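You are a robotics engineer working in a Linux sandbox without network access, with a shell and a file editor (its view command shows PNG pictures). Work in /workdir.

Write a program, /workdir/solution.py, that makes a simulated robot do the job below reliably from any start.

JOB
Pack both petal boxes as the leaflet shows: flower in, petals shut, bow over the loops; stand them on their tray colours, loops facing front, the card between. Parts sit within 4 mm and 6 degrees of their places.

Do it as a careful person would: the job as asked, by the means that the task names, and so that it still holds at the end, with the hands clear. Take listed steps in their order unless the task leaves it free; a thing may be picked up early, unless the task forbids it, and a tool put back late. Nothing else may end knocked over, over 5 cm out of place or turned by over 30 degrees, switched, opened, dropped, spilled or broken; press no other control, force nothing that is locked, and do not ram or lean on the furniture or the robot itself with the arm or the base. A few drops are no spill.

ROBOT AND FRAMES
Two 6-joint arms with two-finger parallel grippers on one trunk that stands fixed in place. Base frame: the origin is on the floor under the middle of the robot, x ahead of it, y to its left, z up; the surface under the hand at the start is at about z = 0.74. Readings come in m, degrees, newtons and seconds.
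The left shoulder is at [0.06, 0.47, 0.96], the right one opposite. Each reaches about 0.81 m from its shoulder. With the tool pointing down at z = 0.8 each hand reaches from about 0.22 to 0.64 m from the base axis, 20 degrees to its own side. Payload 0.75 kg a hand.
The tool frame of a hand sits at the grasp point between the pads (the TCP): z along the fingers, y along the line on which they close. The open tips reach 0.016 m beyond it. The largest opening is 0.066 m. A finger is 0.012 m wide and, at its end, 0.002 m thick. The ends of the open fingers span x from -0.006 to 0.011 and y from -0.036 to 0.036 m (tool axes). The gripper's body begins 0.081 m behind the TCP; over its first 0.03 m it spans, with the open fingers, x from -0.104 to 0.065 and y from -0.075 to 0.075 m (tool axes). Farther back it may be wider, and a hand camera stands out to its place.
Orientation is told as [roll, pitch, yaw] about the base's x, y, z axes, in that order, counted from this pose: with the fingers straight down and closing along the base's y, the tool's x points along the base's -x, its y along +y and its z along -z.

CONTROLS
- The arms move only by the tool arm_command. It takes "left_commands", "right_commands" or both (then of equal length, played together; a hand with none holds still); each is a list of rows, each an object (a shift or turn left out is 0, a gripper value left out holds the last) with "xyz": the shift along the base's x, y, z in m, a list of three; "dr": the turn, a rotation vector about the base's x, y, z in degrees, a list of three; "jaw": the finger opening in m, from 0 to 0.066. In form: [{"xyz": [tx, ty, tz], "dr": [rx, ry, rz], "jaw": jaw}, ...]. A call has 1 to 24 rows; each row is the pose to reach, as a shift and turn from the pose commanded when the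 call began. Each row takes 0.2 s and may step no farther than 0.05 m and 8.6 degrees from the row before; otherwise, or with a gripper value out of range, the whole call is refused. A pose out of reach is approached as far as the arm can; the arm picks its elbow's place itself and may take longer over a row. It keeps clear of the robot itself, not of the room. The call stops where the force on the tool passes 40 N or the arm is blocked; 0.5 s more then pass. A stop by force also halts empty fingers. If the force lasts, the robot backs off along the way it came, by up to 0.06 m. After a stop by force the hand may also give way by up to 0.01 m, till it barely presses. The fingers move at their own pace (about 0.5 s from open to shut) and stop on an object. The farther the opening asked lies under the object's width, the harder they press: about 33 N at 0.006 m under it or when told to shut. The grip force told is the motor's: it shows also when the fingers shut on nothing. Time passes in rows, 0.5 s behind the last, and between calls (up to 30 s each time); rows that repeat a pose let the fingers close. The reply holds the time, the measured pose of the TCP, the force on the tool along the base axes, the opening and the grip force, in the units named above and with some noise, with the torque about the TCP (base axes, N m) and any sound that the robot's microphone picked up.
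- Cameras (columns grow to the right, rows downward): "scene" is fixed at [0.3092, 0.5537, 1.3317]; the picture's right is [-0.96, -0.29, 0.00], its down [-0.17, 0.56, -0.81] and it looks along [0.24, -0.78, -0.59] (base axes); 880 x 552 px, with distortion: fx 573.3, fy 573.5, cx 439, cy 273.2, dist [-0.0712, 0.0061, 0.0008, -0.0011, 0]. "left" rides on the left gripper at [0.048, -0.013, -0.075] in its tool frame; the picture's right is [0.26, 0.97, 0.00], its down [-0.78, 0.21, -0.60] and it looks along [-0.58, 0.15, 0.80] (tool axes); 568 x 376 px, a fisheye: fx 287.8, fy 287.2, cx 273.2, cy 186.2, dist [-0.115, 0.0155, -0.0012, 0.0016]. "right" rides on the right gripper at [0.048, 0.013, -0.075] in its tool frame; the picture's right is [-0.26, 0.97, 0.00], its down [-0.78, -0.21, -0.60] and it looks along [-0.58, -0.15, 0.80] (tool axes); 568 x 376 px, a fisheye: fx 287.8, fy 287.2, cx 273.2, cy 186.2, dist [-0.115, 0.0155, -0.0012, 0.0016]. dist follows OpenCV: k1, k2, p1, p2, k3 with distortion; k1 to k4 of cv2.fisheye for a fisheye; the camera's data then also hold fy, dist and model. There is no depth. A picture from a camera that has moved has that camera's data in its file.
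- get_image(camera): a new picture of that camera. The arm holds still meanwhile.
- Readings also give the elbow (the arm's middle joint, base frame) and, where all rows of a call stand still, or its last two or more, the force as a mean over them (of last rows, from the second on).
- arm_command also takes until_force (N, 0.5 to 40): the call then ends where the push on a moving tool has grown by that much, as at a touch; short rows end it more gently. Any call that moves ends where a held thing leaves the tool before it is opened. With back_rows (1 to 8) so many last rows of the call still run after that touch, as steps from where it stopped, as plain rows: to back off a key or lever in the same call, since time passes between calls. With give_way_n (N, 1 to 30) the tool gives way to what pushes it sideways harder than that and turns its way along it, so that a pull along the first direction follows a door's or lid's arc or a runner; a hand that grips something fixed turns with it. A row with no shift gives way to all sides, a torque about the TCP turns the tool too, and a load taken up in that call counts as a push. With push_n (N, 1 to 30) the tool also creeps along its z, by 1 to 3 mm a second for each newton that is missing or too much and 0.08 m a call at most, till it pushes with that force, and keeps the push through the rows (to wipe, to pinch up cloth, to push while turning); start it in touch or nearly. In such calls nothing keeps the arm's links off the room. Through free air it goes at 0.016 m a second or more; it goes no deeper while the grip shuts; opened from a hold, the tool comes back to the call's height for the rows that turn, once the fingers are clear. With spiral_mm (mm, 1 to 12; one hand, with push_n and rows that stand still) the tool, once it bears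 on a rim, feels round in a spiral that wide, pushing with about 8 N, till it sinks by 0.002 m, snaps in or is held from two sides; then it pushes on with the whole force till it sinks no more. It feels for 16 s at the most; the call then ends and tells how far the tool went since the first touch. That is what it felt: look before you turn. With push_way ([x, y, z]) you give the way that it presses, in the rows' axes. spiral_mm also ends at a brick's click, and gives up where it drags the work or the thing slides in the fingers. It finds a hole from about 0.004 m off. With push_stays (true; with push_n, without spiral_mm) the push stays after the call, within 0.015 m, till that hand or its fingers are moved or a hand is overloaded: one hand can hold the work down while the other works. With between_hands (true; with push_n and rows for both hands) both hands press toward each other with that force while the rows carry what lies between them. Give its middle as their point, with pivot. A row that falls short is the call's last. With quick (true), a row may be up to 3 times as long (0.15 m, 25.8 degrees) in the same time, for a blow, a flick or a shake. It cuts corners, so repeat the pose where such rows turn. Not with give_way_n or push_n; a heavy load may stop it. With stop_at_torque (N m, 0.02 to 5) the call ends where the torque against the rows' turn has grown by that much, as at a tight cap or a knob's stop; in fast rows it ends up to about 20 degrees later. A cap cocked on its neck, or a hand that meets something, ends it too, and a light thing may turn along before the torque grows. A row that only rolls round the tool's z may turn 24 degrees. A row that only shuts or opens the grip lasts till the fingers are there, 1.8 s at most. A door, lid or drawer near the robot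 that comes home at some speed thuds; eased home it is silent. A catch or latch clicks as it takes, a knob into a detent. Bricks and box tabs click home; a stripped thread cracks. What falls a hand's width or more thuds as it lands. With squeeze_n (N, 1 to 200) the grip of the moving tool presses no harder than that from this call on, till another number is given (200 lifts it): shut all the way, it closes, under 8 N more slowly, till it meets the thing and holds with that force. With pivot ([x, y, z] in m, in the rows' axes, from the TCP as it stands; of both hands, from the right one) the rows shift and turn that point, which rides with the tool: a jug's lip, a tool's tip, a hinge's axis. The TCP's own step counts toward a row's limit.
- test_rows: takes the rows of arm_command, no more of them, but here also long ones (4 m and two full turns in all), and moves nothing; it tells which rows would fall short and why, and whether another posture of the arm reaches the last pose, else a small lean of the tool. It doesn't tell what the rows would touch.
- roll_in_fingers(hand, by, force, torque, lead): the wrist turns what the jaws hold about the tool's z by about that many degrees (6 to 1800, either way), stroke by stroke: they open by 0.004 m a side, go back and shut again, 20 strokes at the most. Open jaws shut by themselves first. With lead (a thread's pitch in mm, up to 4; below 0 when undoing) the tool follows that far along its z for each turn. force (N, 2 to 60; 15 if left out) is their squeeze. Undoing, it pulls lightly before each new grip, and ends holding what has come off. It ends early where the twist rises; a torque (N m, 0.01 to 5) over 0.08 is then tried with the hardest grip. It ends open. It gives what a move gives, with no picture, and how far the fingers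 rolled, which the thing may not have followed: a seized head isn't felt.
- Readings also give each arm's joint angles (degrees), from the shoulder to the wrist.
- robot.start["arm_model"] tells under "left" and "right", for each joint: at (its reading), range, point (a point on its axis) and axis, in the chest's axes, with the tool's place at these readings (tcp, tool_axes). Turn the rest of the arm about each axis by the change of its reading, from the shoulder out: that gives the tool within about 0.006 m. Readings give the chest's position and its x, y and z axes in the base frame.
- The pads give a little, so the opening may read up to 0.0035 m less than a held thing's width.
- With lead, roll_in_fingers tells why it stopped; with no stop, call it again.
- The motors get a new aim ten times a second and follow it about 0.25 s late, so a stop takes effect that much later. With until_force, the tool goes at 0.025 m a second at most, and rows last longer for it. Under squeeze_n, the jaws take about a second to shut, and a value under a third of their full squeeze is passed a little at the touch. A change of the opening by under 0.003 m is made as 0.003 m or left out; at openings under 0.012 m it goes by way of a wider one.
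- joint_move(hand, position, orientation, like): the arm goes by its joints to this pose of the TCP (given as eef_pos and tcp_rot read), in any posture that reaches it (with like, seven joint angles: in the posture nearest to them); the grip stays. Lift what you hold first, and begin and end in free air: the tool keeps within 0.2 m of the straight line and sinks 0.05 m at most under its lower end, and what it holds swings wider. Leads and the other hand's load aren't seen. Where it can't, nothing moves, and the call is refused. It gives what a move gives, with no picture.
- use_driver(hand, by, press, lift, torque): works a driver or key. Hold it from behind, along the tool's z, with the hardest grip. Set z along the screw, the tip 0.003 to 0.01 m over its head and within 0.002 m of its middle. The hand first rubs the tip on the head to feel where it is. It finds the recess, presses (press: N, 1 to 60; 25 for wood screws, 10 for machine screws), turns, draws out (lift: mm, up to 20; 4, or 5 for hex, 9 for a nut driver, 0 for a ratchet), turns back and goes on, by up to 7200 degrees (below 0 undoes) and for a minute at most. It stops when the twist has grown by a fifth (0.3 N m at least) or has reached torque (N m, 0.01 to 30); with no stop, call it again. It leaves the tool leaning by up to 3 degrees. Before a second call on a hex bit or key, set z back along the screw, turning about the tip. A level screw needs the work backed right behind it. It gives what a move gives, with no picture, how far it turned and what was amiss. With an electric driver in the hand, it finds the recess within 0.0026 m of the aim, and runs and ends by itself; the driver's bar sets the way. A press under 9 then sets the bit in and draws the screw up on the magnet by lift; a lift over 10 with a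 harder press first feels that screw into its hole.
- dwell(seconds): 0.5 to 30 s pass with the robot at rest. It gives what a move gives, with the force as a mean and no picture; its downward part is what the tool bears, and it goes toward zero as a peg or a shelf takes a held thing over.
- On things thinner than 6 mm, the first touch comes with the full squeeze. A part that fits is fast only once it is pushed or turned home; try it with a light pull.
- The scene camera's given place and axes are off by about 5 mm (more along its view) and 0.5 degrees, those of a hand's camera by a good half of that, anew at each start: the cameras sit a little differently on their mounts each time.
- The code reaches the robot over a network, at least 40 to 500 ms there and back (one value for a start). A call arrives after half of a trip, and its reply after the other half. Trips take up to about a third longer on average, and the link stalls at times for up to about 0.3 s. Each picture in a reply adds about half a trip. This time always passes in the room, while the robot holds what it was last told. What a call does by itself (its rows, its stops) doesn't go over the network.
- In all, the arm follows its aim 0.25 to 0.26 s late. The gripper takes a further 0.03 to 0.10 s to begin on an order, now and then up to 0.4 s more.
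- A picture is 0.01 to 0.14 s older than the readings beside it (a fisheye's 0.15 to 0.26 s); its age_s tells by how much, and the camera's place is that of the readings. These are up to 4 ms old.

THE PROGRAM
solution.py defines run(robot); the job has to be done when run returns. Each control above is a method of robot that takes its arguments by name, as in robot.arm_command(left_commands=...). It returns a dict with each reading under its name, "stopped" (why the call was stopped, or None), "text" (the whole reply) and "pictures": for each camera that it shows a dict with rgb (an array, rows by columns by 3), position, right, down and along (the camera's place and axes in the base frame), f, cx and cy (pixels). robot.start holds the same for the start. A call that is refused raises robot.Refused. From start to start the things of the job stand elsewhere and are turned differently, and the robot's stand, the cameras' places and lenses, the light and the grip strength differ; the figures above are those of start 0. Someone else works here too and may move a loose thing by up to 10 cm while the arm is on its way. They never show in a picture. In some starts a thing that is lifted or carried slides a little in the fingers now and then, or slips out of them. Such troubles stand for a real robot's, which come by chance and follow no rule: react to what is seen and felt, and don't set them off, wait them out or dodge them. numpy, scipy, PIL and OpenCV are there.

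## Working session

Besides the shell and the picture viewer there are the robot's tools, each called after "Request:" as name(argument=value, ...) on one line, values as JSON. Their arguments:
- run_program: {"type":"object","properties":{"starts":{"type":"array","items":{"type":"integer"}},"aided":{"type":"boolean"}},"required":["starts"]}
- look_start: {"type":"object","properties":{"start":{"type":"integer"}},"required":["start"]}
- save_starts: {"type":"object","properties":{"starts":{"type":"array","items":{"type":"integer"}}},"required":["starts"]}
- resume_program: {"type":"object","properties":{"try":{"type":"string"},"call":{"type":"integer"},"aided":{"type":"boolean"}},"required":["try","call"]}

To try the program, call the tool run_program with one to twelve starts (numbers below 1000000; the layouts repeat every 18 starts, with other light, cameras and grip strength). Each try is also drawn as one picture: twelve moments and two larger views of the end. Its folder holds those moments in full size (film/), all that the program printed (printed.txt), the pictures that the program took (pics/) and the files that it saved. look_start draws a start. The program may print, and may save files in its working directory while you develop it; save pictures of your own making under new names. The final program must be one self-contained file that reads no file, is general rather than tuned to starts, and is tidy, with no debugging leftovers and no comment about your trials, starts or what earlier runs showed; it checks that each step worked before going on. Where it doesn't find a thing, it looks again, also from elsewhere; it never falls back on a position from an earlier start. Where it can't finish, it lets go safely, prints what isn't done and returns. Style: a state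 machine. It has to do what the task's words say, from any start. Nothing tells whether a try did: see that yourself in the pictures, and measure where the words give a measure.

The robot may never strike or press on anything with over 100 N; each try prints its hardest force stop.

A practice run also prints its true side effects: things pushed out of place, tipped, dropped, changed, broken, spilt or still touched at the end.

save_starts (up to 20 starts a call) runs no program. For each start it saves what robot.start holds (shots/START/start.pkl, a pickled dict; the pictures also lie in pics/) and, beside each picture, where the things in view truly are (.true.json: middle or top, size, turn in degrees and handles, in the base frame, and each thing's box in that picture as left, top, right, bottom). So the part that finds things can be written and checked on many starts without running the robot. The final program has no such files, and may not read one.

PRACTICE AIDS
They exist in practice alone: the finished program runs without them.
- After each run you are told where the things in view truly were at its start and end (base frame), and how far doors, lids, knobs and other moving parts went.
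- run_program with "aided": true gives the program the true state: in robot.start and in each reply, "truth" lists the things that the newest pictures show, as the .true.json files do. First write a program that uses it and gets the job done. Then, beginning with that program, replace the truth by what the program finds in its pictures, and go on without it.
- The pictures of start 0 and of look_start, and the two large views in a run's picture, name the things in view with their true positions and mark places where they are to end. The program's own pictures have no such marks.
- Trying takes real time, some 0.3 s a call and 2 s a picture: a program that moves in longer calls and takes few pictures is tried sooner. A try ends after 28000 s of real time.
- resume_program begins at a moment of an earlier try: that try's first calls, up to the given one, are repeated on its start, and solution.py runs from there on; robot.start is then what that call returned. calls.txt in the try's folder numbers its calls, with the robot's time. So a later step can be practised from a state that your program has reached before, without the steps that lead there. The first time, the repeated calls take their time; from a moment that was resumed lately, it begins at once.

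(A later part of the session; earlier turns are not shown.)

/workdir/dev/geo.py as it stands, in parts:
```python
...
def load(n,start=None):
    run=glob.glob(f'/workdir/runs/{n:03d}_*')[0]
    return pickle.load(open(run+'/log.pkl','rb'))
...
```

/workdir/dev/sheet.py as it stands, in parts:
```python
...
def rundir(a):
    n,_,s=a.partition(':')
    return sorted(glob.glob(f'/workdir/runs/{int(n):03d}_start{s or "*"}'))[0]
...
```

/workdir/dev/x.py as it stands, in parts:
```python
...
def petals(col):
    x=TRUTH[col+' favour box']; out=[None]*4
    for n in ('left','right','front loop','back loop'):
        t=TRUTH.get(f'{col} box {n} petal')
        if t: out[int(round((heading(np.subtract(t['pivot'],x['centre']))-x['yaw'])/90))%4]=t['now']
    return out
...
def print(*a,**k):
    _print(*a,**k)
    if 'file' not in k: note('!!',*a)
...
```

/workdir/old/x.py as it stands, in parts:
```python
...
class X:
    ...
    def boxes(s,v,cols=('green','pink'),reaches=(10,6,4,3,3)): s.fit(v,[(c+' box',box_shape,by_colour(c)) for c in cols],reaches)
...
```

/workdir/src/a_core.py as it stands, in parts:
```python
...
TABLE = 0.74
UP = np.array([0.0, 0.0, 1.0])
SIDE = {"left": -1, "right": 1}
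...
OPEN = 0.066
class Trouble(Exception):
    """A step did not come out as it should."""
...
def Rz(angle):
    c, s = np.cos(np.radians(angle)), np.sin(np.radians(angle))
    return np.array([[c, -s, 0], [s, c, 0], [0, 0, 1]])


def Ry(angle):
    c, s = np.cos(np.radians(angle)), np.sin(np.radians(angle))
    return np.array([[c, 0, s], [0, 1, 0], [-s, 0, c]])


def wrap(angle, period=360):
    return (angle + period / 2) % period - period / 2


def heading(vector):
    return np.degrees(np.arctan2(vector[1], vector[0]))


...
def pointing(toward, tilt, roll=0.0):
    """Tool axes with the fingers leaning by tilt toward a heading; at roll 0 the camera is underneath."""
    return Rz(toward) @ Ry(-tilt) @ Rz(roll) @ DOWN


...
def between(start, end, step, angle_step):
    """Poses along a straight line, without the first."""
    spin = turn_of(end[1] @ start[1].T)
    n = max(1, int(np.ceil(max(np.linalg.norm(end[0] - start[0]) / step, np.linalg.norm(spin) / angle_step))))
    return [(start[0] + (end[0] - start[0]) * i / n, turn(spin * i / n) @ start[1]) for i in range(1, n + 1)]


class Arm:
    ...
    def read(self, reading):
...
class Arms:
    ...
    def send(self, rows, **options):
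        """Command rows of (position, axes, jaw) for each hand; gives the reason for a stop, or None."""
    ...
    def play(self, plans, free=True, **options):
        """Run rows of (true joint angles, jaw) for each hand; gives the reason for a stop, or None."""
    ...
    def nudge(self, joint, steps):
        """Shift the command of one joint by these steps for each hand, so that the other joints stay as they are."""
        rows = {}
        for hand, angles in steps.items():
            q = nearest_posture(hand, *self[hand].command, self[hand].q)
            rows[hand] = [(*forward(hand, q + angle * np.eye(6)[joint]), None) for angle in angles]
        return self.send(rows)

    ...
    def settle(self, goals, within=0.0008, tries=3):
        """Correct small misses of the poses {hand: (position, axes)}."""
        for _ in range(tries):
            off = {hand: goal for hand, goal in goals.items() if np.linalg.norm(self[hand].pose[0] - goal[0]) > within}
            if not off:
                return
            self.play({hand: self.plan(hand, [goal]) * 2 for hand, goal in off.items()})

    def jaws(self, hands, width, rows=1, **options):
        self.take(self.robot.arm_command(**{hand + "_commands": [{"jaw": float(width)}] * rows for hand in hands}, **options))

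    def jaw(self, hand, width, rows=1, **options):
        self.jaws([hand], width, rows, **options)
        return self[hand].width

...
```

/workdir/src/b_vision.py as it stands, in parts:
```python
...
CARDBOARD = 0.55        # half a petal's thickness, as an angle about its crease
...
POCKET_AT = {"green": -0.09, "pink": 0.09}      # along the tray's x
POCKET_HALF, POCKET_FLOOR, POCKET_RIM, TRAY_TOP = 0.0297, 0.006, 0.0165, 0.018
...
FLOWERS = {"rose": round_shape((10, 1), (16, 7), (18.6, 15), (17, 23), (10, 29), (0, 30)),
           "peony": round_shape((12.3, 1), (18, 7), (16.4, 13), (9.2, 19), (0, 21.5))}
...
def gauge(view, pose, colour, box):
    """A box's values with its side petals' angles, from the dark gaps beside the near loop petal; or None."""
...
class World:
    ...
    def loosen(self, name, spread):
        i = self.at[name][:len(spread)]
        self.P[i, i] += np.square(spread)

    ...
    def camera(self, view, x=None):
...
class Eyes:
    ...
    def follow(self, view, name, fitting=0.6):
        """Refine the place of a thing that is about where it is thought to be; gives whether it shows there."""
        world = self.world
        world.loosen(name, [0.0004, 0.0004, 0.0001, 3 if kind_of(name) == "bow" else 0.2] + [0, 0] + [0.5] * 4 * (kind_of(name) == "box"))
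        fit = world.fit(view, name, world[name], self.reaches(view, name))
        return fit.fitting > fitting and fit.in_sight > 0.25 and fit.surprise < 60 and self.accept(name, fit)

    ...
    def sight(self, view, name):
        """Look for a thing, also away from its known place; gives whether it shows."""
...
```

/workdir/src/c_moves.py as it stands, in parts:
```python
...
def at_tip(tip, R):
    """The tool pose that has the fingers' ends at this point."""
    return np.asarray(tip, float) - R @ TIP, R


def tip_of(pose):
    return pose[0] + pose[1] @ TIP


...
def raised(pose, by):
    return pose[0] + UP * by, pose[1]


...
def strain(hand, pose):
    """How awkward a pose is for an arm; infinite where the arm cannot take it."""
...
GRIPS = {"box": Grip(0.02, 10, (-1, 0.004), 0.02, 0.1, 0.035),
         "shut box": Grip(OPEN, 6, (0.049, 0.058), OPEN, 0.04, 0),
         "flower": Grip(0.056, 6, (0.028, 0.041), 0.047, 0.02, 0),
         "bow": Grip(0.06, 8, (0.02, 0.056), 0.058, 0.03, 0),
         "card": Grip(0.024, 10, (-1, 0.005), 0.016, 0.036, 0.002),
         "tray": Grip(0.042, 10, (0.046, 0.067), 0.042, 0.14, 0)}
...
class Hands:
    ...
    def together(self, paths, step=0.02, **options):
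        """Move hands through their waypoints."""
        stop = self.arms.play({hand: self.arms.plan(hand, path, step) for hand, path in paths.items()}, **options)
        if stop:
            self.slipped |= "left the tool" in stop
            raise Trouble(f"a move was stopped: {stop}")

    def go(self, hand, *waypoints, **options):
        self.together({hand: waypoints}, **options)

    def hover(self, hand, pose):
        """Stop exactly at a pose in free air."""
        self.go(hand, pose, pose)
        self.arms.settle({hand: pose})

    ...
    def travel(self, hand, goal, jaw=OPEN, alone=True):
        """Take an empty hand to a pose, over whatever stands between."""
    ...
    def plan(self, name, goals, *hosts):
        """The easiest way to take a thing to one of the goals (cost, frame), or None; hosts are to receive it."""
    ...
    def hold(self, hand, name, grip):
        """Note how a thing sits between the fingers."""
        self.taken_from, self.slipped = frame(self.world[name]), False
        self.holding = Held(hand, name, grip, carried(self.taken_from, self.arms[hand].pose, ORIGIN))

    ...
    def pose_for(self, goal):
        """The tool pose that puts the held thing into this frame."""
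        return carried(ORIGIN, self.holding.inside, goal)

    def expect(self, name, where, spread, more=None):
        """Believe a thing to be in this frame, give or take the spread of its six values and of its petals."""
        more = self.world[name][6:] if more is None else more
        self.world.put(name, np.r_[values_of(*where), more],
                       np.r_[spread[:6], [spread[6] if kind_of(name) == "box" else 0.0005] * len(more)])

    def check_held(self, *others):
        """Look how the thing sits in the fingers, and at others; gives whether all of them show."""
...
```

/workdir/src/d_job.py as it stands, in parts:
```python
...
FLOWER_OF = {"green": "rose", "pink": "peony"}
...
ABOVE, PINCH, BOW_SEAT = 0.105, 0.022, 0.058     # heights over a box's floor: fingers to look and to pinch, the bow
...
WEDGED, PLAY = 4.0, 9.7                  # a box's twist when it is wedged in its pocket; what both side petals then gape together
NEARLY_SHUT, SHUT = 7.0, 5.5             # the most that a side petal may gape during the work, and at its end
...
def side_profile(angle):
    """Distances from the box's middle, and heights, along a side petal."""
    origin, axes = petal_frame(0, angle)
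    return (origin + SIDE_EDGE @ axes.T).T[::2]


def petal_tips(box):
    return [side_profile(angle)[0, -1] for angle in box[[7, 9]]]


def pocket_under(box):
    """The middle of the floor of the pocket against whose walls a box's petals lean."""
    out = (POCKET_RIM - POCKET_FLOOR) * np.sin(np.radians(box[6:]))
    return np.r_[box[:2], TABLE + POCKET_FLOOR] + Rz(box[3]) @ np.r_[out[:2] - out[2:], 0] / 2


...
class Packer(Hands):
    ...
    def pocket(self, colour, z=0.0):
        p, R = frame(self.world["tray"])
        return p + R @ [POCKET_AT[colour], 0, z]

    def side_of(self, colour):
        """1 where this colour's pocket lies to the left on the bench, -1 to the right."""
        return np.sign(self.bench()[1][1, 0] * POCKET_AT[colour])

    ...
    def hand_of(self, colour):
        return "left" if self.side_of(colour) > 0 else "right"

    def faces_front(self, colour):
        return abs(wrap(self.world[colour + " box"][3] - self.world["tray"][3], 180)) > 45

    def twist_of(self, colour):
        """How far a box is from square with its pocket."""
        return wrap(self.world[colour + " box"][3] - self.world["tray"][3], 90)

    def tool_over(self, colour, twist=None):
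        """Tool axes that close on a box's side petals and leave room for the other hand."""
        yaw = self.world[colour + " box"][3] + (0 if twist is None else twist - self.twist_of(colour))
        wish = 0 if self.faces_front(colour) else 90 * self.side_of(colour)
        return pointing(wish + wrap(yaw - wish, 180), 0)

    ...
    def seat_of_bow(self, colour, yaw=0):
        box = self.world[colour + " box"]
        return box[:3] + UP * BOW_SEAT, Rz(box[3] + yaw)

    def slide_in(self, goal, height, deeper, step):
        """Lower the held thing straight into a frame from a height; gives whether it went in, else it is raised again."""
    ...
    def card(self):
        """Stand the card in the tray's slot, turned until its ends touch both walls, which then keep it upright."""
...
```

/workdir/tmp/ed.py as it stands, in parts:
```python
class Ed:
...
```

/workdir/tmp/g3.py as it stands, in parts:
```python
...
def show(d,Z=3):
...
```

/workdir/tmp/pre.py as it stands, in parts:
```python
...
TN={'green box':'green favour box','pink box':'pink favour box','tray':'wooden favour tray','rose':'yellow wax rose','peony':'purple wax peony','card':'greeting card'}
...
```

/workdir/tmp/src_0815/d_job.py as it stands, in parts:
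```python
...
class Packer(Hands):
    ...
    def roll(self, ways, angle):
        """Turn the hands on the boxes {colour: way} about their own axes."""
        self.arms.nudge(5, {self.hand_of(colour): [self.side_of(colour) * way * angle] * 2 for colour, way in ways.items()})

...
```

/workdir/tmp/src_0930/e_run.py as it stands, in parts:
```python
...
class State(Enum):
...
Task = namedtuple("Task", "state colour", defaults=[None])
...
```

```bash
cd /workdir && sed -n 371,730p src/b_vision.py
```

```text
def brightening(image, uv, normals):
    return sample(image, uv + 1.3 * normals) - sample(image, uv - 1.3 * normals)


def fit_loop_petal(view, pose, colour, box, near, covered):
    """The box's values at which the edges of its near loop petal fit the picture, or None."""
    rims = np.array([petal_rim(LOOP_EDGE, np.linspace(0.018, 0.048, 31), near, 0, k) for k in (1, 3)])
    spread, z = np.r_[0.0015, 0.0015, 0.002, 1.5, np.zeros(6)], np.zeros(10)
    light, bright, petal = view.light.astype(np.float32), view.rgb.sum(-1), view.mask(colour).astype(np.float32)

    def seen(z):
        p, R = frame(box + z * spread)
        return view.lens.project(p + rims @ R.T, pose)
    for reach in (20, 12, 6, 3, 3):
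        uv, k = seen(z), np.arange(-reach, reach + 0.1, 0.5)
        n, uv = across(uv, uv - uv[::-1]).reshape(-1, 1, 2), uv.reshape(-1, 1, 2)
        line = uv + n * k[:, None]
        fall = -brightening(bright, line, n) * ((brightening(light, line, n) < -0.3) & (sample(petal, line - 4 * n) > 0.5)
                                                & (sample(covered, line) == 0))
        good, n = fall.max(1) > 50, n[:, 0]
        edge = view.refine(uv[:, 0] + n * k[fall.argmax(1)][:, None], n)

        def misses(z):
            return ((seen(z).reshape(-1, 2) - edge) * n).sum(1)[good]
        for _ in range(3):
            r = misses(z)
            J = np.transpose([(misses(z + 1e-3 * e) - r) / 1e-3 for e in np.eye(10)])
            w = 0.25 / (max(reach / 5, 0.5) ** 2 + r * r)
            z = z - np.linalg.solve((J.T * w) @ J + np.eye(10), (J.T * w) @ r + z)
    good[good] = np.abs(r) < 1
    return box + z * spread if good.reshape(2, -1).sum(1).min() >= 10 else None


def gauge(view, pose, colour, box):
    """A box's values with its side petals' angles, from the dark gaps beside the near loop petal; or None."""
    near = 0 if (pose[0] - box[:3]) @ frame(box)[1][:, 0] > 0 else 2
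    covered = cv2.dilate(solid(view.mask("bow"), 4).astype(np.float32), np.ones((7, 7), np.uint8))
    box = fit_loop_petal(view, pose, colour, box, near, covered)
    if box is None:
        return None
    (p, R), angles = frame(box), np.arange(1.5, 20, 0.1)
    for k in (1, 3):
        rims = np.array([petal_rim(SIDE_EDGE, np.linspace(0.023, 0.041, 19), k, angle, near) for angle in angles])
        uv = view.lens.project(p + rims @ R.T, pose)
        free, motion = sample(covered, uv) == 0, np.gradient(uv, angles, axis=0)
        n = across(uv, motion)
        rises = np.clip(brightening(view.light.astype(np.float32), uv, n), -0.5, 0.5) * free
        rise = rises.sum(1) / np.maximum(free.sum(1), 8)
        peaks = [i for i in range(1, len(rise)) if rise[i] == rise[max(0, i - 10):i + 11].max() > max(0.07, 0.4 * rise.max())]
        if not peaks:
            return None
        i = peaks[0]
        off, lever = ((view.refine(uv[i], n[i]) - uv[i]) * n[i]).sum(1), (motion[i] * n[i]).sum(1)
        weight = np.maximum(rises[i], 0) ** 2 * lever
        box[6 + k] = angles[i] + (weight @ off) / (weight @ lever) + CARDBOARD
    return box


# ---------------------------------------------------------------- finding things in a picture

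def on_work_area(p):
    return 0.19 < p[0] < 0.72 and abs(p[1]) < 0.56


def blobs(view, pose, colour, z):
    """Patches of a colour, largest first, as (place at the height z, area in pixels)."""
    _, _, stats, middles = cv2.connectedComponentsWithStats(solid(view.mask(colour), 2).astype(np.uint8))
    found = [(on_level(pose, view.lens.rays(middle), z), area) for middle, area in zip(middles[1:], stats[1:, 4]) if area > 12]
    return sorted((blob for blob in found if on_work_area(blob[0])), key=lambda blob: -blob[1])[:8]


def overlay(view, pose, quads, worth):
    """How well a silhouette fits the picture at its best shift (0 to 1), and that shift in pixels."""
    image = view.draw(quads, pose)
    x, y, width, height = cv2.boundingRect(image)
    if width * height == 0:
        return 0, np.zeros(2)
    rim, reach = 2 + max(width, height) // 25, 3 + max(width, height) // 3
    inside = np.pad(image[y:y + height, x:x + width] > 0, rim).astype(np.float32)
    around = cv2.dilate(inside, np.ones((2 * rim + 1,) * 2, np.uint8)) - inside
    margin = rim + reach
    window = np.pad(worth, margin)[y:y + height + 2 * margin, x:x + width + 2 * margin]
    _, best, _, at = cv2.minMaxLoc(cv2.matchTemplate(window, inside / inside.sum() - around / around.sum(), cv2.TM_CCORR))
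    return best / 2, np.array(at) - reach


def search_tray(view, pose, values):
    ends = [[p for p, area in blobs(view, pose, colour + " felt", TABLE + 0.01)
             if 0.2 < area / max(1, np.count_nonzero(view.draw(rectangle(0.03, 0.03, 0, 1)[None, :4] + p, pose))) < 1.3]
            for colour in POCKET_AT]
    return [np.r_[(a + b)[:2] / 2, values[2], heading(b - a), values[4:]]
            for a in ends[0] for b in ends[1] if abs(np.linalg.norm(b - a) - 0.18) < 0.025]


def search(view, pose, name, values):
    """Values at which a thing that lies like this, but elsewhere, would fit the picture; the best first."""
    kind = kind_of(name)
    if kind == "tray":
        return search_tray(view, pose, values)
    (colour, shape), = looks_of(name, np.r_[0, 0, values[2], 0, values[4:]], pose[0]).items()
    level = shape[0][..., 2].mean()
    covered = view.dark | view.mask(*IN_FRONT.get(kind, ("green", "pink")))
    worth = np.where(view.mask(colour), 1, np.where(covered, 0, -1)).astype(np.float32)
    found = []
    for p, area in blobs(view, pose, colour, level):
        p = p * [1, 1, 0]
        size = [np.count_nonzero(view.draw(placed(shape, p, Rz(a))[0], pose)) for a in (0, 60, 120)]
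        if not 0.12 * min(size) < area < 1.6 * max(size):
            continue
        for yaws in [[values[3]]] if kind == "flower" else [range(0, 90, 6), range(90, 180, 6)]:
            at = p
            for _ in range(2):
                score, shift, yaw = max(((*overlay(view, pose, placed(shape, at, Rz(a))[0], worth), a) for a in yaws),
                                        key=lambda trial: trial[0])
                at = on_level(pose, view.lens.rays(view.lens.project(at + UP * level, pose) + shift), level) * [1, 1, 0]
                yaws = [yaw] if kind == "flower" else range(yaw - 8, yaw + 9, 2)
            if score > 0.42 and on_work_area(at):
                found.append((score, np.r_[at[:2], values[2], values[3] + wrap(yaw - values[3], 180), values[4:]]))
    return [values for _, values in sorted(found, key=lambda item: -item[0])]


# ---------------------------------------------------------------- what is known of the arms and the things

Fit = namedtuple("Fit", "x P fitting in_sight surprise")


class World:
    """A Kalman filter over the cameras' and joints' errors and the things' places, fed with outlines."""

    WOBBLE = [0.0005] * 3 + [0.12] * 3     # what a hand's pose differs by from picture to picture
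    BEND = [0.2, 0.25, 0.25, 0.4, 0.4, 0.4]      # what its joints' errors differ by from posture to posture

    def __init__(self):
        self.at, self.x, self.P, self.view = {}, np.zeros(0), np.zeros((0, 0)), None
        self.put("scene", np.zeros(6), [0.005] * 3 + [0.5] * 3)
        for hand in SIDE:
            self.put(hand, np.zeros(6), [0.8, 0.7, 0.7, 1.8, 1.8, 1.8])
            self.put(hand + " mount", np.zeros(6), [0.003] * 3 + [0.3] * 3)
            self.new_posture(hand)

    def __getitem__(self, name):
        return self.x[self.at[name]].copy()

    def put(self, name, value, spread):
        if name not in self.at:
            self.at[name] = np.arange(len(value)) + len(self.x)
            self.x, self.P = np.pad(self.x, (0, len(value))), np.pad(self.P, (0, len(value)))
        i = self.at[name]
        self.x[i] = value
        self.P[i], self.P[:, i] = 0, 0
        self.P[i, i] = np.square(spread)

    def loosen(self, name, spread):
        i = self.at[name][:len(spread)]
        self.P[i, i] += np.square(spread)

    def spread(self, name):
        return np.sqrt(np.diag(self.P)[self.at[name]])

    def new_posture(self, hand):
        self.put(hand + " bend", np.zeros(6), self.BEND)

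    def offset(self, hand, x=None):
        x = self.x if x is None else x
        return x[self.at[hand]] + x[self.at[hand + " bend"]]

    def camera(self, view, x=None):
        if view is not self.view:
            self.put("wobble", np.zeros(6), self.WOBBLE)
            self.view = view
        x = self.x if x is None else x
        if view.camera == "scene":
            error = x[self.at["scene"]]
            return view.told[0] + error[:3], turn(error[3:]) @ view.told[1]
        at, axes = mounted(view.camera, x[self.at[view.camera + " mount"]])
        if view.in_hand:
            return DOWN @ at, DOWN @ axes
        p, R = forward(view.camera, view.q + self.offset(view.camera, x))
        wobble = x[self.at["wobble"]]
        p, R = p + wobble[:3], turn(wobble[3:]) @ R
        return p + R @ at, R @ axes

    def fit(self, view, name, start, reaches):
        """Fit a thing to a view, beginning at the values start.

        Gives the state and covariance that follow, the share of the outline that fits, the share of it that
        is in sight, and the surprise (a chi-square) at the change.
        """
        self.camera(view)
        hand = view.camera
        lens = np.concatenate([self.at[key] for key in ([hand] if hand == "scene" else
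                                                        ["wobble", hand, hand + " bend", hand + " mount"])])
        own = self.at[name]
        index = np.concatenate([lens, own])
        scale = np.sqrt(np.diag(self.P))[index]
        prior = np.linalg.inv(self.P[np.ix_(index, index)] / np.outer(scale, scale) + 1e-9 * np.eye(len(index)))
        kind = kind_of(name)
        hidden = (view.dark & ~view.grooves() if kind == "tray" else view.dark) | solid(view.mask(*IN_FRONT.get(kind, ())), 4)
        lowest = start[2] + 0.014 if kind == "box" and start[6:].mean() < 40 else -np.inf      # its foot is hidden or in shade
        x = self.x.copy()
        x[own] = start
        pixel = np.linalg.norm(self.camera(view)[0] - start[:3] - UP * 0.02) / view.lens.f[0]
        rough = ROUGH.get(kind, 0) / pixel
        for reach in np.maximum(reaches, int(2.5 * rough)):
            pose = self.camera(view, x)
            shapes = looks_of(name, x[own], pose[0])
            pairs = {colour: view.match(shape, pose, view.mask(colour, *FRINGE.get(colour, ())), reach, hidden, lowest)
                     for colour, shape in shapes.items() if colour != "slot" or sees_slot(x[own], pose[0])}
            shares = {colour: pair[3] / max(pair[4], 1) for colour, pair in pairs.items()}
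            pairs = {colour: pair for colour, pair in pairs.items() if shares[colour] >= 0.6 * max(shares.values())}
            edges, normals = (np.vstack([pair[k] for pair in pairs.values()]) for k in (1, 2))

            def misses(shapes, pose):
                points = np.vstack([shapes[colour][1][pair[0]] for colour, pair in pairs.items()])
                return ((view.lens.project(points, pose) - edges) * normals).sum(1)
            r, J = misses(shapes, pose), np.zeros((len(edges), len(index)))
            for column, i in enumerate(index):
                nudged = x.copy()
                nudged[i] += 1e-3 * scale[column]
                J[:, column] = ((misses(shapes, self.camera(view, nudged)) if column < len(lens) else
                                 misses(looks_of(name, nudged[own], pose[0]), pose)) - r) / 1e-3
            now, step, soft = (x - self.x)[index] / scale, np.zeros(len(index)), max(0.6, reach / 6, rough)
            for _ in range(5):
                w = 1 / (9 * (soft ** 2 + (r + J @ step) ** 2))
                information = (J.T * w) @ J + prior
                step = -np.linalg.solve(information, (J.T * w) @ r + prior @ now)
            x[index] += step * scale
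        change = (x - self.x)[index] / scale
        gain = (self.P[:, index] / scale) @ prior
        P = self.P - gain @ (np.linalg.inv(prior) - np.linalg.inv(information)) @ gain.T
        close = np.abs(r) < (max(2.5, 0.0015 / pixel, 2 * rough) if kind in ("flower", "bow", "card") else max(1.5, 0.0007 / pixel))
        return Fit(self.x + gain @ change, (P + P.T) / 2, close.sum() / max(sum(pair[3] for pair in pairs.values()), 12),
                   max(shares.values()), float(change @ prior @ change))


BOWS = ("first bow", "second bow")
THINGS = ("green box", "pink box", "tray", *BOWS, "rose", "peony", "card")


def lying(name, fallen=False):
    """The values of a thing as it is laid out, and how far they may differ where only a search has placed it.

    A thing that has fallen may lie on or against another.
    """
    kind = kind_of(name)
    more = {"box": [FLAT] * 4, "card": [0.012]}.get(kind, [])
    height, lean, petals = (0.012, 0.2 if kind == "flower" else 8, 6) if fallen else (0.0003, 0.2, 1.5)
    return (np.r_[0, 0, TABLE + 0.008 * (kind == "card"), 0, 0, 0, more],
            np.r_[0.03, 0.03, height, 0.1 if kind == "flower" else 10, lean, lean, [petals if kind == "box" else 0.0003] * len(more)])


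class Eyes:
    """Takes pictures and keeps the world's picture of the things and the arms up to date."""

    def __init__(self, robot, arms):
        self.robot, self.arms, self.world = robot, arms, World()
        self.lenses, self.wood = {}, {}
        self.sightings = dict.fromkeys(THINGS, 0)       # 0: the thing's place is not known
        self.loose = set(THINGS)                        # the things that have not been put in their places
        self.fallen = set()
        self.uncalibrated = set(SIDE)
        for name in THINGS:
            self.world.put(name, *lying(name))

    def view(self, camera, picture=None):
        if picture is None:
            if camera in SIDE:
                self.arms.rest()
            picture = self.robot.get_image(camera=camera)["pictures"][camera]
        if camera not in self.lenses:
            self.lenses[camera] = Lens(picture)
        view = View(camera, picture, self.lenses[camera], self.arms.arm.get(camera), self.wood.get(camera))
        self.wood[camera] = view.wood
        if camera in self.uncalibrated and view.width > OPEN - 0.002:
            self.calibrate(view)
        if camera in SIDE:
            view.hide_fingers(mounted(camera, self.world[camera + " mount"]))
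        return view

    def calibrate(self, view):
        mount, support = find_mount(view)
        if support >= 35:
            self.world.put(view.camera + " mount", mount, [0.0005] * 3 + [0.15] * 3)
            self.uncalibrated.discard(view.camera)

    def lose(self, name):
        """Have a thing sought anew."""
        self.sightings[name] = 0
        if name not in self.loose:
            self.loose.add(name)
            self.fallen.add(name)

    def new_posture(self, hand):
        self.world.new_posture(hand)
        self.arms[hand].offset = self.world.offset(hand)

    def accept(self, name, fit):
        self.world.x, self.world.P = fit.x, fit.P
        self.sightings[name] += 1
        for hand in SIDE:
            self.arms[hand].offset = self.world.offset(hand)
        return True

    def follow(self, view, name, fitting=0.6):
        """Refine the place of a thing that is about where it is thought to be; gives whether it shows there."""
        world = self.world
        world.loosen(name, [0.0004, 0.0004, 0.0001, 3 if kind_of(name) == "bow" else 0.2] + [0, 0] + [0.5] * 4 * (kind_of(name) == "box"))
        fit = world.fit(view, name, world[name], self.reaches(view, name))
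        return fit.fitting > fitting and fit.in_sight > 0.25 and fit.surprise < 60 and self.accept(name, fit)

    def reaches(self, view, name):
        """How many pixels away to seek a thing's edges, round by round."""
        first = np.clip(0.011 * view.lens.f[0] / np.linalg.norm(view.told[0] - self.world[name][:3]), 10, 26)
        return [int(reach) for reach in np.geomspace(first, 3, 4 + int(first > 14))] + [3]

    def attempt(self, view, name, values, spread, reaches):
        """Fit a thing that is taken to be about here, whatever was known of it."""
        world = self.world
        world.camera(view)
        before = world.x.copy(), world.P.copy()
        world.put(name, values, spread)
        fit = world.fit(view, name, values, reaches)
        world.x, world.P = before
        return fit

    def candidates(self, view, name, values):
        """Where a search puts a thing; it does not stray far, and one bow is not taken for the other."""
        world, known, pose = self.world, self.sightings[name], self.world.camera(view)
        twins = [world[other] for other in BOWS if name in BOWS and other != name and self.sightings[other]]

        def apart(a, b):
            a, b = a[:3] - pose[0], b[:3] - pose[0]
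            return np.linalg.norm(a - b * a[2] / b[2])
        for start in search(view, pose, name, values)[:4]:
            away = apart(start, world[name]) if known else 0.04
            if (away < 0.15 and all(apart(start, twin) > min(away, 0.04) for twin in twins)
                    and (name in self.loose or abs(start[3] - values[3]) < 35)):
                yield start

    def sight(self, view, name):
        """Look for a thing, also away from its known place; gives whether it shows."""
        world, loose = self.world, name in self.loose
        if self.sightings[name] and self.follow(view, name, 0.75 if loose else 0.6):
            return True
        values, spread = lying(name, name in self.fallen)
        values[3] = world[name][3]
        if not loose:
            values, spread = world[name], np.maximum(spread, world.spread(name))
        fits = []
        for start in list(self.candidates(view, name, values)):
            fit = world.fit(view, name, start, (5, 4, 3, 3)) if self.sightings[name] else None
            if fit is None or fit.surprise > 40 or fit.fitting < 0.7:
                fit = self.attempt(view, name, start, spread, (5, 4, 3, 3) if loose and name not in self.fallen else self.reaches(view, name))
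            fits.append(fit)
        fits = [fit for fit in fits if fit.fitting > 0.6 and fit.in_sight > 0.45]
        return bool(fits) and self.accept(name, max(fits, key=lambda fit: fit.fitting))
```

```bash
cd /workdir && cat tmp/ed.py tmp/v.py tmp/a2.py && python3 tmp/a2.py 50:117 50:118 50:119 50:120 50:121 50:123 2>&1 | cut -c1-260 | head -60
```

```text
class Ed:
    def __init__(s,fn): s.fn='/workdir/src/'+fn; s.s=open(s.fn).read()
    def __call__(s,a,b):
        assert s.s.count(a)==1,(s.s.count(a),a)
        s.s=s.s.replace(a,b); open(s.fn,'w').write(s.s)
    def between(s,a,b,new):
        i=s.s.index(a); j=s.s.index(b,i+1) if b else len(s.s)
        s.s=s.s[:i]+new+s.s[j:]; open(s.fn,'w').write(s.s)
exec(open('/workdir/tmp/pre.py').read())
_C={}
def get(run,tag):
    if run not in _C: _C[run]=pics(run)
    L,P=_C[run]; e=[e for e in P if e[2].startswith(tag+' ')][0]; p,v=state(L,e); return p,v,e
def draw(im,v,n,val,pose,col=(0,0,255)):
    for s in looks_of(n,val,pose[0]).values():
        m=v.draw(s[0],pose,1)>127; cv2.drawContours(im,cv2.findContours(m.astype(np.uint8),cv2.RETR_LIST,cv2.CHAIN_APPROX_NONE)[0],-1,col,1)
def grid(ims,n):
    ims=[cv2.resize(i,ims[0].shape[1::-1]) for i in ims]; ims+=[ims[0]*0]*(-len(ims)%n); cv2.imwrite('/workdir/tmp/s.png',np.vstack([np.hstack(ims[i:i+n]) for i in range(0,len(ims),n)]))
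exec(open('/workdir/tmp/v.py').read())
import re
for r in sys.argv[1:]:
    L=pickle.load(open(rundir(r)+'/log.pkl','rb')); marks={int(m.group(1)):m.group(2) for m in re.finditer(r'== call (\d+) t \d+ real \d+ (\w+ ?\w*)',open(rundir(r)+'/notes.txt').read())}
    T={}; out={'green':[],'pink':[]}; last={}
    for e in L:
        if e[0]=='move': T.update({t['name']:t for t in e[1].get('truth',[])}); n=e[4]
        elif e[0]=='pic': T.update(e[5]); n=int(e[2].split()[0][1:])
        else: continue
        for c,f in FLOWER_OF.items():
            if TN[f] in T and c+' favour box' in T:
                d=np.round(np.subtract(T[TN[f]]['centre'],T[c+' favour box']['centre'])*1e3).astype(int)
                if np.abs(d[:2]).max()<9 and n in marks and marks[n].split()[0] in('FLOWER','SINK','SHUT','STAND','RESHUT','TIGHTEN') and (len(marks[n].split())<2 or marks[n].split()[1]==c): out[c].append('%s(%d,%d)'%(marks[n].split()[0][:5],d[0],d[1]))
    for c in out: print(r,c,' '.join(out[c]))
50:117 green FLOWE(0,1) SINK(0,1) SHUT(-1,1) STAND(0,0) RESHU(1,0) TIGHT(1,0) TIGHT(1,-2) TIGHT(0,-2)
50:117 pink FLOWE(0,0) SINK(0,0) SHUT(1,-1) STAND(1,1) RESHU(1,1) TIGHT(1,2) TIGHT(1,4) TIGHT(1,3)
50:118 green FLOWE(1,0) SINK(3,0) SHUT(2,0) SHUT(2,0) STAND(-1,-2) RESHU(0,-2)
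50:118 pink FLOWE(0,-1) SINK(1,0) SHUT(1,0) SHUT(1,0) STAND(1,-2) STAND(1,1) STAND(1,1) RESHU(1,1)
50:119 green FLOWE(-1,1) SINK(0,1) SHUT(1,1) STAND(0,0) RESHU(-1,1) TIGHT(-1,1) TIGHT(-2,1)
50:119 pink FLOWE(1,0) SINK(1,0) SHUT(1,0) STAND(0,-1) RESHU(0,-2) TIGHT(0,-3) TIGHT(0,-3)
50:120 green FLOWE(1,1) SINK(2,2) SHUT(1,2) SHUT(1,2) STAND(2,-2) RESHU(2,-1) RESHU(2,-3) RESHU(2,-3)
50:120 pink FLOWE(0,-1) SINK(3,2) SHUT(2,2) SHUT(0,0) STAND(0,0) RESHU(0,0) RESHU(1,-3) RESHU(1,-3)
50:121 green FLOWE(-1,1) SINK(-2,1) SHUT(-2,0) STAND(1,2) RESHU(0,1) TIGHT(1,0)
50:121 pink FLOWE(0,1) SINK(1,3) SHUT(2,3) STAND(-3,2) RESHU(-3,3) TIGHT(-3,3)
50:123 green FLOWE(0,0) SINK(0,0) SHUT(0,0) STAND(0,0) RESHU(0,0) TIGHT(0,-1) TIGHT(0,-1)
50:123 pink FLOWE(0,1) SINK(0,1) SHUT(0,2) STAND(-1,0) RESHU(-1,1) TIGHT(-2,2) TIGHT(-2,2)
```

```bash
cd /workdir && cat tmp/pre.py | head -40; cat > tmp/a5.py <<'E'
exec(open('/workdir/tmp/v.py').read())
import re
for r in sys.argv[1:]:
    txt=open(rundir(r)+'/notes.txt').read()
    for m in re.finditer(r'== call (\d+) t \d+ real \d+ FLOWER (\w+) -> SINK',txt):
        D=pickle.load(open(rundir(r)+'/s%s.pkl'%m.group(1),'rb')); at,x,T=D[1],D[2],D[8]; c=m.group(2)
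        tr=x[at['tray']]; pk=tr[:3]+Rz(tr[3])@[POCKET_AT[c],0,0]; fl=x[at[FLOWER_OF[c]]]; b=x[at[c+' box']]
        t=T['wooden favour tray']; tp=np.array(t['centre'])+Rz(t['yaw'])@[POCKET_AT[c],0,0]; tf=np.array(T[TN[FLOWER_OF[c]]]['centre']); tb=np.array(T[c+' favour box']['centre'])
        print(r,c,'pocket-flower est',np.round((pk-fl[:3])[:2]*1e3,1),'true',np.round((tp-tf)[:2]*1e3,1),'| pocket-box est',np.round((pk-b[:3])[:2]*1e3,1),'true',np.round((tp-tb)[:2]*1e3,1))
E
python3 tmp/a5.py 50:117 50:118 50:119 50:120 50:121 50:123
```

```text
import sys,pickle,time,glob; sys.path.insert(0,'/workdir/dev')
for _f in sorted(glob.glob('/workdir/src/*.py')): exec(compile(open(_f).read(),_f,'exec'))
np.set_printoptions(precision=2,suppress=True,linewidth=200)
from sheet import sheet,rundir
TN={'green box':'green favour box','pink box':'pink favour box','tray':'wooden favour tray','rose':'yellow wax rose','peony':'purple wax peony','card':'greeting card'}
def tru(T,n,near):
    ts=[t for k,t in T.items() if k==TN.get(n) or n.endswith('bow') and k.startswith('bow')]
    return min(ts,key=lambda t:np.linalg.norm(near[:2]-t['centre'][:2])) if ts else None
def terr(T,n,v):
    t=tru(T,n,v)
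    if t is None: return '?'
    e=(v[:2]-t['centre'][:2])*1e3
    return '%.0f,%.0f'%tuple(e)+('' if n in FLOWERS else '/%.0f'%wrap(v[3]-t['yaw'],180))
class FakeRobot:
    def __init__(s,start): s.start=start
def crop(v,n,val,pose,size=240,pad=1.35):
    shapes=looks_of(n,val,pose[0]); uv=np.vstack([v.lens.project(s[1],pose) for s in shapes.values()]); c=(uv.min(0)+uv.max(0))/2; r=max(np.ptp(uv,axis=0).max()/2*pad,8); k=size/2/r
    M=np.array([[k,0,size/2-k*c[0]],[0,k,size/2-k*c[1]]]); im=cv2.warpAffine(np.ascontiguousarray(v.rgb[...,::-1]).astype(np.uint8),M,(size,size),flags=cv2.INTER_CUBIC)
    for s in shapes.values():
        m=cv2.warpAffine(v.draw(s[0],pose,4),np.array([[k/4,0,M[0,2]-k*.375],[0,k/4,M[1,2]-k*.375]]),(size,size))>127
        cv2.drawContours(im,cv2.findContours(m.astype(np.uint8),cv2.RETR_LIST,cv2.CHAIN_APPROX_NONE)[0],-1,(0,0,255),1)
    return im
def pics(run):
    L=pickle.load(open(rundir(run)+'/log.pkl','rb')); out=[]
    for e in L:
        if e[0]=='pic':
            if e[3]['rgb'].ndim<3: e[3]['rgb']=cv2.imdecode(e[3]['rgb'],1)
            out.append(e)
    return L,out
_LENS={}
def state(L,e):
    """a Packer as it was when picture e was taken, and the view"""
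    st=dict(L[0][1]); p=Packer(FakeRobot(st)); p.arms.take(e[4]); at,x,P,si,lo,ho=e[6]
    p.world.at,p.world.x,p.world.P,p.eyes.sightings,p.eyes.loose,p.holding=dict(at),x.copy(),P.copy(),dict(si),set(lo),ho
    p.eyes.uncalibrated=set(); p.eyes.lenses=_LENS.setdefault(id(L),{})
    for h in SIDE: p.arms[h].offset=p.world.offset(h)
    return p,p.eyes.view(e[1],e[3])
PAL=np.array([(90,140,190),(150,230,150),(200,170,250),(40,110,20),(110,30,200),(160,30,110),(0,220,230),(0,200,0),(220,220,220),(0,120,160)],np.uint8)
def classes(v): k=PAL[v.kind]; k[v.dark]=0; return k
def bgr(v): return np.ascontiguousarray(v.rgb[...,::-1]).astype(np.uint8)
50:117 green pocket-flower est [-0.1 -1.6] true [ 0. -2.] | pocket-box est [-0.7 -0.5] true [ 0. -1.]
50:117 pink pocket-flower est [-1.   0.1] true [-1.  0.] | pocket-box est [-1.1 -1.4] true [-1.  0.]
50:118 green pocket-flower est [ 1.5 -0. ] true [ 0. -1.] | pocket-box est [ 2.  -0.1] true [ 1. -1.]
50:118 pink pocket-flower est [0.2 0.8] true [0. 0.] | pocket-box est [ 0.6 -0.1] true [ 0. -1.]
50:119 green pocket-flower est [-0.6 -0.4] true [ 0. -2.] | pocket-box est [-0.9  1.5] true [-1. -1.]
50:119 pink pocket-flower est [ 0.6 -0.6] true [-2. -1.] | pocket-box est [0.8 0. ] true [-1. -1.]
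50:120 green pocket-flower est [-2.3 -1.5] true [-2.4 -2. ] | pocket-box est [-2.  -0.8] true [-1.4 -1. ]
50:120 pink pocket-flower est [-1.4  1.3] true [-1.6  1. ] | pocket-box est [-1.4  0.3] true [-1.6  0. ]
50:121 green pocket-flower est [ 1.5 -0.6] true [ 1. -1.] | pocket-box est [-0.3  0.1] true [ 0. -0.]
50:121 pink pocket-flower est [-1.9 -1.7] true [-1. -2.] | pocket-box est [-1.6 -1.3] true [-1. -1.]
50:123 green pocket-flower est [-1.2 -0.7] true [-1.4 -0. ] | pocket-box est [-2.  -0.4] true [-1.4 -0. ]
50:123 pink pocket-flower est [-0.8 -1.6] true [-2.6 -1. ] | pocket-box est [-1.4 -0.9] true [-2.6  0. ]
```

```bash
cd /workdir && cp -r src tmp/src_1015 && cat > tmp/edit1.py <<'E'
exec(open('/workdir/tmp/ed.py').read())
e=Ed('b_vision.py')
e('''CARDBOARD = 0.55        # half a petal's thickness, as an angle about its crease
''','''CARDBOARD = 0.2, 0.55       # what a petal's thickness hides of its angle: across the box from the camera, and on its side
''')
e('''(weight @ lever) + CARDBOARD
''','''(weight @ lever) + CARDBOARD[int((pose[0] - p) @ R[:, 1] * (2 - k) > 0)]
''')

e=Ed('c_moves.py')
e('''    def rest_pose(self, hand):''','''    def press_along(self, hand, start, end):
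        """Press from one pose down to another, steering against the sideways drift that the load brings."""
        drift = np.zeros(3)
        for p, R in between(start, end, 0.002, 5) + [end]:
            self.go(hand, (p - drift, R), free=False)
            drift[:2] += 0.5 * (self.arms[hand].pose[0] - p)[:2]

    def rest_pose(self, hand):''')

e=Ed('d_job.py')
e('''NEARLY_SHUT, SHUT = 7.0, 5.5 ''','''NEARLY_SHUT, SHUT = 7.0, 5.6 ''')
e('''        self.wedged = set()         # the boxes whose pockets keep them shut
''','''        self.wedged = False         # whether the pockets keep the boxes shut
''')
e.between('''    def tool_over(self, colour, twist=None):''','''    # ------------------------------------------------------------ bows, places and card''','''    def tool_over(self, colour, twist=None):
        """Tool axes that close on a box's side petals and leave room for the other hand."""
        yaw = self.world[colour + " box"][3] + (0 if twist is None else twist - self.twist_of(colour))
        wish = 0 if self.faces_front(colour) else 90 * self.side_of(colour)
        return pointing(wish + wrap(yaw - wish, 180), 0)

    def see_box(self, hand, colour):
        """Look at a box from above; its bow hides much of it, but then tells where it stands."""
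        name, bow = colour + " box", self.bows.get(colour)
        self.world.loosen(name, [0.001, 0.001, 0.0003, 1.5, 0, 0, 4, 4, 4, 4])
        if bow:
            self.expect(bow, self.seat_of_bow(colour), [0.003, 0.003, 0.0005, 2, 3, 3])
        view = self.eyes.view(hand)
        if not self.eyes.sight(view, bow or name):
            raise Trouble(f"the {name} does not show on the tray")
        if bow:
            box = self.world[name]
            self.expect(name, (np.r_[self.world[bow][:2], box[2]], Rz(box[3])), [0.001, 0.001, 0.0003, 1.5, 0.2, 0.2, 4])
            if not self.wedged:
                self.eyes.follow(view, name)

    def over_box(self, colour, alone=True):
        """Bring its hand over a box and look at it from there."""
        name, hand = colour + " box", self.hand_of(colour)
        for _ in range(3):
            place = self.world[name][:3]
            self.travel(hand, at_tip(place + UP * ABOVE, self.tool_over(colour)), alone=alone)
            self.see_box(hand, colour)
            if np.linalg.norm(self.world[name][:3] - place) < 0.008:
                return hand
        raise Trouble(f"the {name} does not stay in place")

    def sink(self, colour):
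        """Press the box, by its flower, down into the middle of its pocket, whose rim raises the petals."""
        name, flower = colour + " box", FLOWER_OF[colour]
        height = FLOWERS[flower][0][..., 2].max()
        shift = np.clip(self.pocket(colour) - self.world[flower][:3], -0.003, 0.003) * [1, 1, 0]
        hand = self.over_box(colour)
        for deeper in (0, 0.002, 0.004, 0.006):
            box, R = self.world[name], self.tool_over(colour) @ Ry(3)
            floor = np.r_[box[:2], TABLE + POCKET_FLOOR] + shift
            top = at_tip(box[:3] + UP * (height + 0.003), R)
            self.arms.jaw(hand, 0)
            self.go(hand, raised(top, 0.007), step=0.012)
            self.hover(hand, top)
            self.press_along(hand, top, at_tip(floor + UP * (height - deeper), R))
            self.go(hand, at_tip(floor + UP * ABOVE, R), (*at_tip(floor + UP * ABOVE, R), OPEN), step=0.012)
            self.expect(name, (floor + UP * 0.002, Rz(box[3])), [0.002, 0.002, 0.0015, 2, 1.5, 1.5, 7], [17] * 4)
            self.see_box(hand, colour)
            if sum(petal_tips(self.world[name])) < OPEN - 0.004:
                return
            shift = np.zeros(3)
        raise Trouble(f"the {name}'s petals stay too wide for the fingers")

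    def both(self, poses_of):
        """Waypoints for both hands from those for each box."""
        return {self.hand_of(colour): poses_of(colour) for colour in POCKET_AT}

    def way_round(self, colour):
        """Waypoints that slide the fingers down the outside of a box's side petals."""
        box, R, (radii, heights) = self.world[colour + " box"], self.tool_over(colour), side_profile(9)
        tips, narrowest = petal_tips(box), OPEN if self.wedged else 0.055
        between_tips = box[:3] + Rz(box[3]) @ [0, (tips[0] - tips[1]) / 2, 0]
        return [at_tip(between_tips + UP * z, R) for z in (0.09, 0.078, 0.066, 0.066, 0.052)] + [
            (*at_tip(pocket_under(box) + UP * z, R), np.clip(2 * np.interp(z, heights, radii) + 0.003, narrowest, OPEN))
            for z in np.arange(0.052, PINCH, -0.004)]

    def straddle(self):
        """Bring each hand's fingers round its box."""
        for colour in sorted(POCKET_AT, key=lambda colour: abs(self.arms[self.hand_of(colour)].pose[0][1])):
            self.over_box(colour, alone=False)
        self.together(self.both(self.way_round), free=False, squeeze_n=5)
        for colour in POCKET_AT:
            box = self.world[colour + " box"]
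            self.expect(colour + " box", (pocket_under(box), Rz(box[3])), [0.001] * 3 + [1] * 4, [0] * 4)
        self.centre(0.0008)

    def centre(self, within):
        """Centre the hands on their boxes, and leave their joints without strain."""
        goals = self.both(lambda colour: at_tip(self.world[colour + " box"][:3] + UP * PINCH,
                                                self.tool_over(colour, WEDGED * self.side_of(colour) if self.wedged else None)))
        self.together({hand: [goal, goal] for hand, goal in goals.items()})
        self.arms.settle(goals, within)
        self.arms.relax()

    def pinch(self):
        """Press the side petals shut."""
        grip = GRIPS["shut box"]
        self.arms.jaws(SIDE, 0, squeeze_n=grip.squeeze)
        for hand in SIDE:
            if not grip.widths[0] < self.arms[hand].width < grip.widths[1]:
                self.wedged = False
                raise Trouble(f"the {hand} hand's grip on its box is {self.arms[hand].width * 1000:.0f} mm wide")

    def wedge(self):
        """Twist the pinched boxes, against each other so that the tray stays, until the pockets' walls shut the loop
        petals and keep all four shut; then ease the fingers off."""
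        twists = {hand: OVERTWIST + WEDGED - self.twist_of(colour) * self.side_of(colour) * (1 if not self.wedged else 0) - WEDGED * self.wedged
                  for colour in POCKET_AT for hand in [self.hand_of(colour)]}
        self.arms.jaws(SIDE, 0, squeeze_n=20)
        self.arms.roll({hand: [angle / 2, angle, angle] for hand, angle in twists.items()})
        self.arms.jaws(SIDE, 0, 2, squeeze_n=1.5)
        self.arms.jaws(SIDE, OPEN, 2)
        self.arms.roll({hand: [-OVERTWIST] * 2 for hand in SIDE})
        self.wedged = True
        for colour in POCKET_AT:
            box = self.world[colour + " box"]
            self.expect(colour + " box", (box[:3], Rz(box[3] + WEDGED * self.side_of(colour) - self.twist_of(colour))), [0.001] * 3 + [1] * 4)

    def side_petals(self, colour):
        """Measure the side petals' angles of a box that stands between its hand's fingers; None where they don't show."""
        name, view = colour + " box", self.eyes.view(self.hand_of(colour))
        box = gauge(view, self.world.camera(view), colour, self.world[name])
        if box is None:
            return None
        self.expect(name, (np.r_[box[:2], TABLE + POCKET_FLOOR], Rz(box[3])), [0.001, 0.001, 0.0003, 1, 0.2, 0.2, 1], box[6:])
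        return box[[7, 9]] if box[7] + box[9] > PLAY - 1 else None      # less than the play: a finger touches one

    def gape(self):
        """The side petals' angles of both boxes, which also tell where the tray has crept."""
        angles = {colour: self.side_petals(colour) for colour in POCKET_AT}
        green, pink = (pocket_under(self.world[colour + " box"]) for colour in POCKET_AT)
        self.expect("tray", (np.r_[(green + pink)[:2] / 2, TABLE], Rz(heading(pink - green))), [0.002, 0.002, 0.0003, 1, 0.2, 0.2])
        return angles

    def off_centre(self, colour):
        box = self.world[colour + " box"]
        return abs((tip_of(self.arms[self.hand_of(colour)].pose) - box[:3]) @ Rz(box[3])[:, 1])

    def even_out(self, limit):
        """Wedge the straddled boxes anew, each time a little toward the wider side petal, until none gapes over the limit."""
        for cycle in range(12):
            angles = self.gape()
            if all(pair is not None and pair.max() <= limit + 0.03 * cycle for pair in angles.values()):
                return self.rise()
            if not cycle or max(map(self.off_centre, POCKET_AT)) > 0.0015:
                self.centre(0.0004)
            self.arms.shift(self.both(lambda colour: np.zeros(3) if angles[colour] is None else Rz(self.world[colour + " box"][3])[:, 1]
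                                      * np.clip(0.0002 * (angles[colour][0] - angles[colour][1]), -0.0006, 0.0006)))
            self.pinch()
            self.wedge()
        raise Trouble("the petals do not stay shut")

    def rise(self):
        """Draw the open fingers up from round the boxes."""
        self.together({hand: [raised(self.arms[hand].pose, z) for z in np.linspace(0, ABOVE - PINCH, 7)] for hand in SIDE}, squeeze_n=200)

    def shut(self, limit=NEARLY_SHUT):
        """Press the side petals shut, then the loop petals."""
        self.straddle()
        if not self.wedged:
            self.pinch()
            self.wedge()
        self.even_out(limit)

    def tighten(self):
        self.shut(SHUT)

''')
e.between('''    def stand(self, colour):''','''    def card(self):''','''    def turn_box(self, colour):
        """Lift the pinched box out of its pocket and stand it there with the loops facing front."""
        name, hand = colour + " box", self.hand_of(colour)
        self.hold(hand, name, GRIPS["shut box"])
        floor, yaw = self.world[name][:3], self.world[name][3] - self.twist_of(colour)
        turned = yaw - 90 * self.side_of(colour)
        self.go(hand, *[self.pose_for((floor + UP * z, Rz(a))) for z, a in ((0, yaw), (0.021, yaw), (0.021, yaw), (0.021, turned))],
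                step=0.007)
        for _ in range(3):
            self.check_held()
            if self.slide_in((floor, Rz(turned)), 0.019, 0.001, 0.003):
                break
        else:
            raise Trouble(f"the {name} does not go into its pocket")
        self.holding = None
        self.expect(name, (floor, Rz(turned)), [0.002, 0.002, 0.0003, 1.5, 0.2, 0.2, 1], [0, 5, 0, 5])

    def stand(self):
        """Turn one box after the other, while the other hand keeps its box shut and the tray in place."""
        self.straddle()
        if self.wedged:
            self.gape()
            self.centre(0.0004)
        self.pinch()
        self.wedged = False
        for colour in POCKET_AT:
            if not self.faces_front(colour):
                self.turn_box(colour)
        self.arms.relax()
        self.wedge()
        self.even_out(NEARLY_SHUT)

''')
e('''WEDGED, PLAY = 4.0, 9.7                  # a box's twist when it is wedged in its pocket; what both side petals then gape together
''','''WEDGED, OVERTWIST = 4.0, 6.0             # a box's twist when it is wedged in its pocket; how much farther the soft wrist is sent
PLAY = 9.7                               # what both side petals of a wedged box gape together
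''')
e('''        twists = {hand: OVERTWIST + WEDGED - self.twist_of(colour) * self.side_of(colour) * (1 if not self.wedged else 0) - WEDGED * self.wedged
                  for colour in POCKET_AT for hand in [self.hand_of(colour)]}
''','''        twists = self.both(lambda colour: OVERTWIST + (0 if self.wedged else WEDGED - self.twist_of(colour) * self.side_of(colour)))
''')
e('''        """Waypoints for both hands from those for each box."""
        return {self.hand_of(colour): poses_of(colour) for colour in POCKET_AT}''','''        """For each hand, what a function gives for the colour of its box."""
        return {self.hand_of(colour): function(colour) for colour in POCKET_AT}''')
e('def both(self, poses_of):','def both(self, function):')
e('''        for hand in SIDE:
            pose = self.arms[hand].pose
            if tip_of(pose)[2] < TABLE + 0.11:
''','''        for hand in SIDE:
            if self.arms[hand].width > GRIPS["shut box"].widths[0]:
                self.arms.jaw(hand, OPEN, 2)
            pose = self.arms[hand].pose
            if tip_of(pose)[2] < TABLE + 0.11:
''')

e=Ed('a_core.py')
e.between('''    def nudge(self, joint, steps):''','''    def plan(self, hand, waypoints''','''    def roll(self, angles):
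        """Turn the command of the last joint by these angles for each hand, so that the other joints stay as they are."""
        rows = {}
        for hand in angles:
            p, R = self[hand].command
            rows[hand] = [(p, R @ Rz(SIDE[hand] * angle), None) for angle in angles[hand]]
        self.send(rows)

    def shift(self, shifts):
        """Shift each hand's command."""
        self.send({hand: [(self[hand].command[0] + shift, self[hand].command[1], None)] for hand, shift in shifts.items()})

    def relax(self):
        """Command both arms to stay just where they are."""
        self.play({hand: [(arm.q + arm.offset, None)] * 2 for hand, arm in self.arm.items()}, free=False)

''')

e=Ed('e_run.py')
e('''    STAND = "{} box on its colour, loops facing front"
    RESHUT = "petals shut after the turn"
''','''    STAND = "boxes on their colours, loops facing front"
''')
e('''        Task(State.SHUT),
        *[Task(state, colour) for state in (State.BOW, State.STAND) for colour in POCKET_AT],
        Task(State.RESHUT), Task(State.CARD),''','''        Task(State.SHUT), *[Task(State.BOW, colour) for colour in POCKET_AT],
        Task(State.STAND), Task(State.CARD),''')
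e('''            State.RESHUT: packer.shut, State.CARD: packer.card, State.UPRIGHT: packer.upright,
            State.TIGHTEN: packer.tighten, State.CHECK: self.check, State.RECOVER: self.recover,
            State.FINISH: packer.let_all_go}''','''            State.CARD: packer.card, State.UPRIGHT: packer.upright, State.TIGHTEN: packer.tighten,
            State.CHECK: self.check, State.RECOVER: self.recover, State.FINISH: packer.let_all_go}''')
E
python3 tmp/edit1.py && grep -n "nudge\|wedged" src/*.py
```

```text
src/b_vision.py:589:                nudged = x.copy()
src/b_vision.py:590:                nudged[i] += 1e-3 * scale[column]
src/b_vision.py:591:                J[:, column] = ((misses(shapes, self.camera(view, nudged)) if column < len(lens) else
src/b_vision.py:592:                                 misses(looks_of(name, nudged[own], pose[0]), pose)) - r) / 1e-3
src/d_job.py:10:WEDGED, OVERTWIST = 4.0, 6.0             # a box's twist when it is wedged in its pocket; how much farther the soft wrist is sent
src/d_job.py:11:PLAY = 9.7                               # what both side petals of a wedged box gape together
src/d_job.py:48:        self.wedged = False         # whether the pockets keep the boxes shut
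src/d_job.py:322:            if not self.wedged:
src/d_job.py:365:        tips, narrowest = petal_tips(box), OPEN if self.wedged else 0.055
src/d_job.py:384:                                                self.tool_over(colour, WEDGED * self.side_of(colour) if self.wedged else None)))
src/d_job.py:395:                self.wedged = False
src/d_job.py:401:        twists = self.both(lambda colour: OVERTWIST + (0 if self.wedged else WEDGED - self.twist_of(colour) * self.side_of(colour)))
src/d_job.py:407:        self.wedged = True
src/d_job.py:453:        if not self.wedged:
src/d_job.py:523:        if self.wedged:
src/d_job.py:527:        self.wedged = False
```

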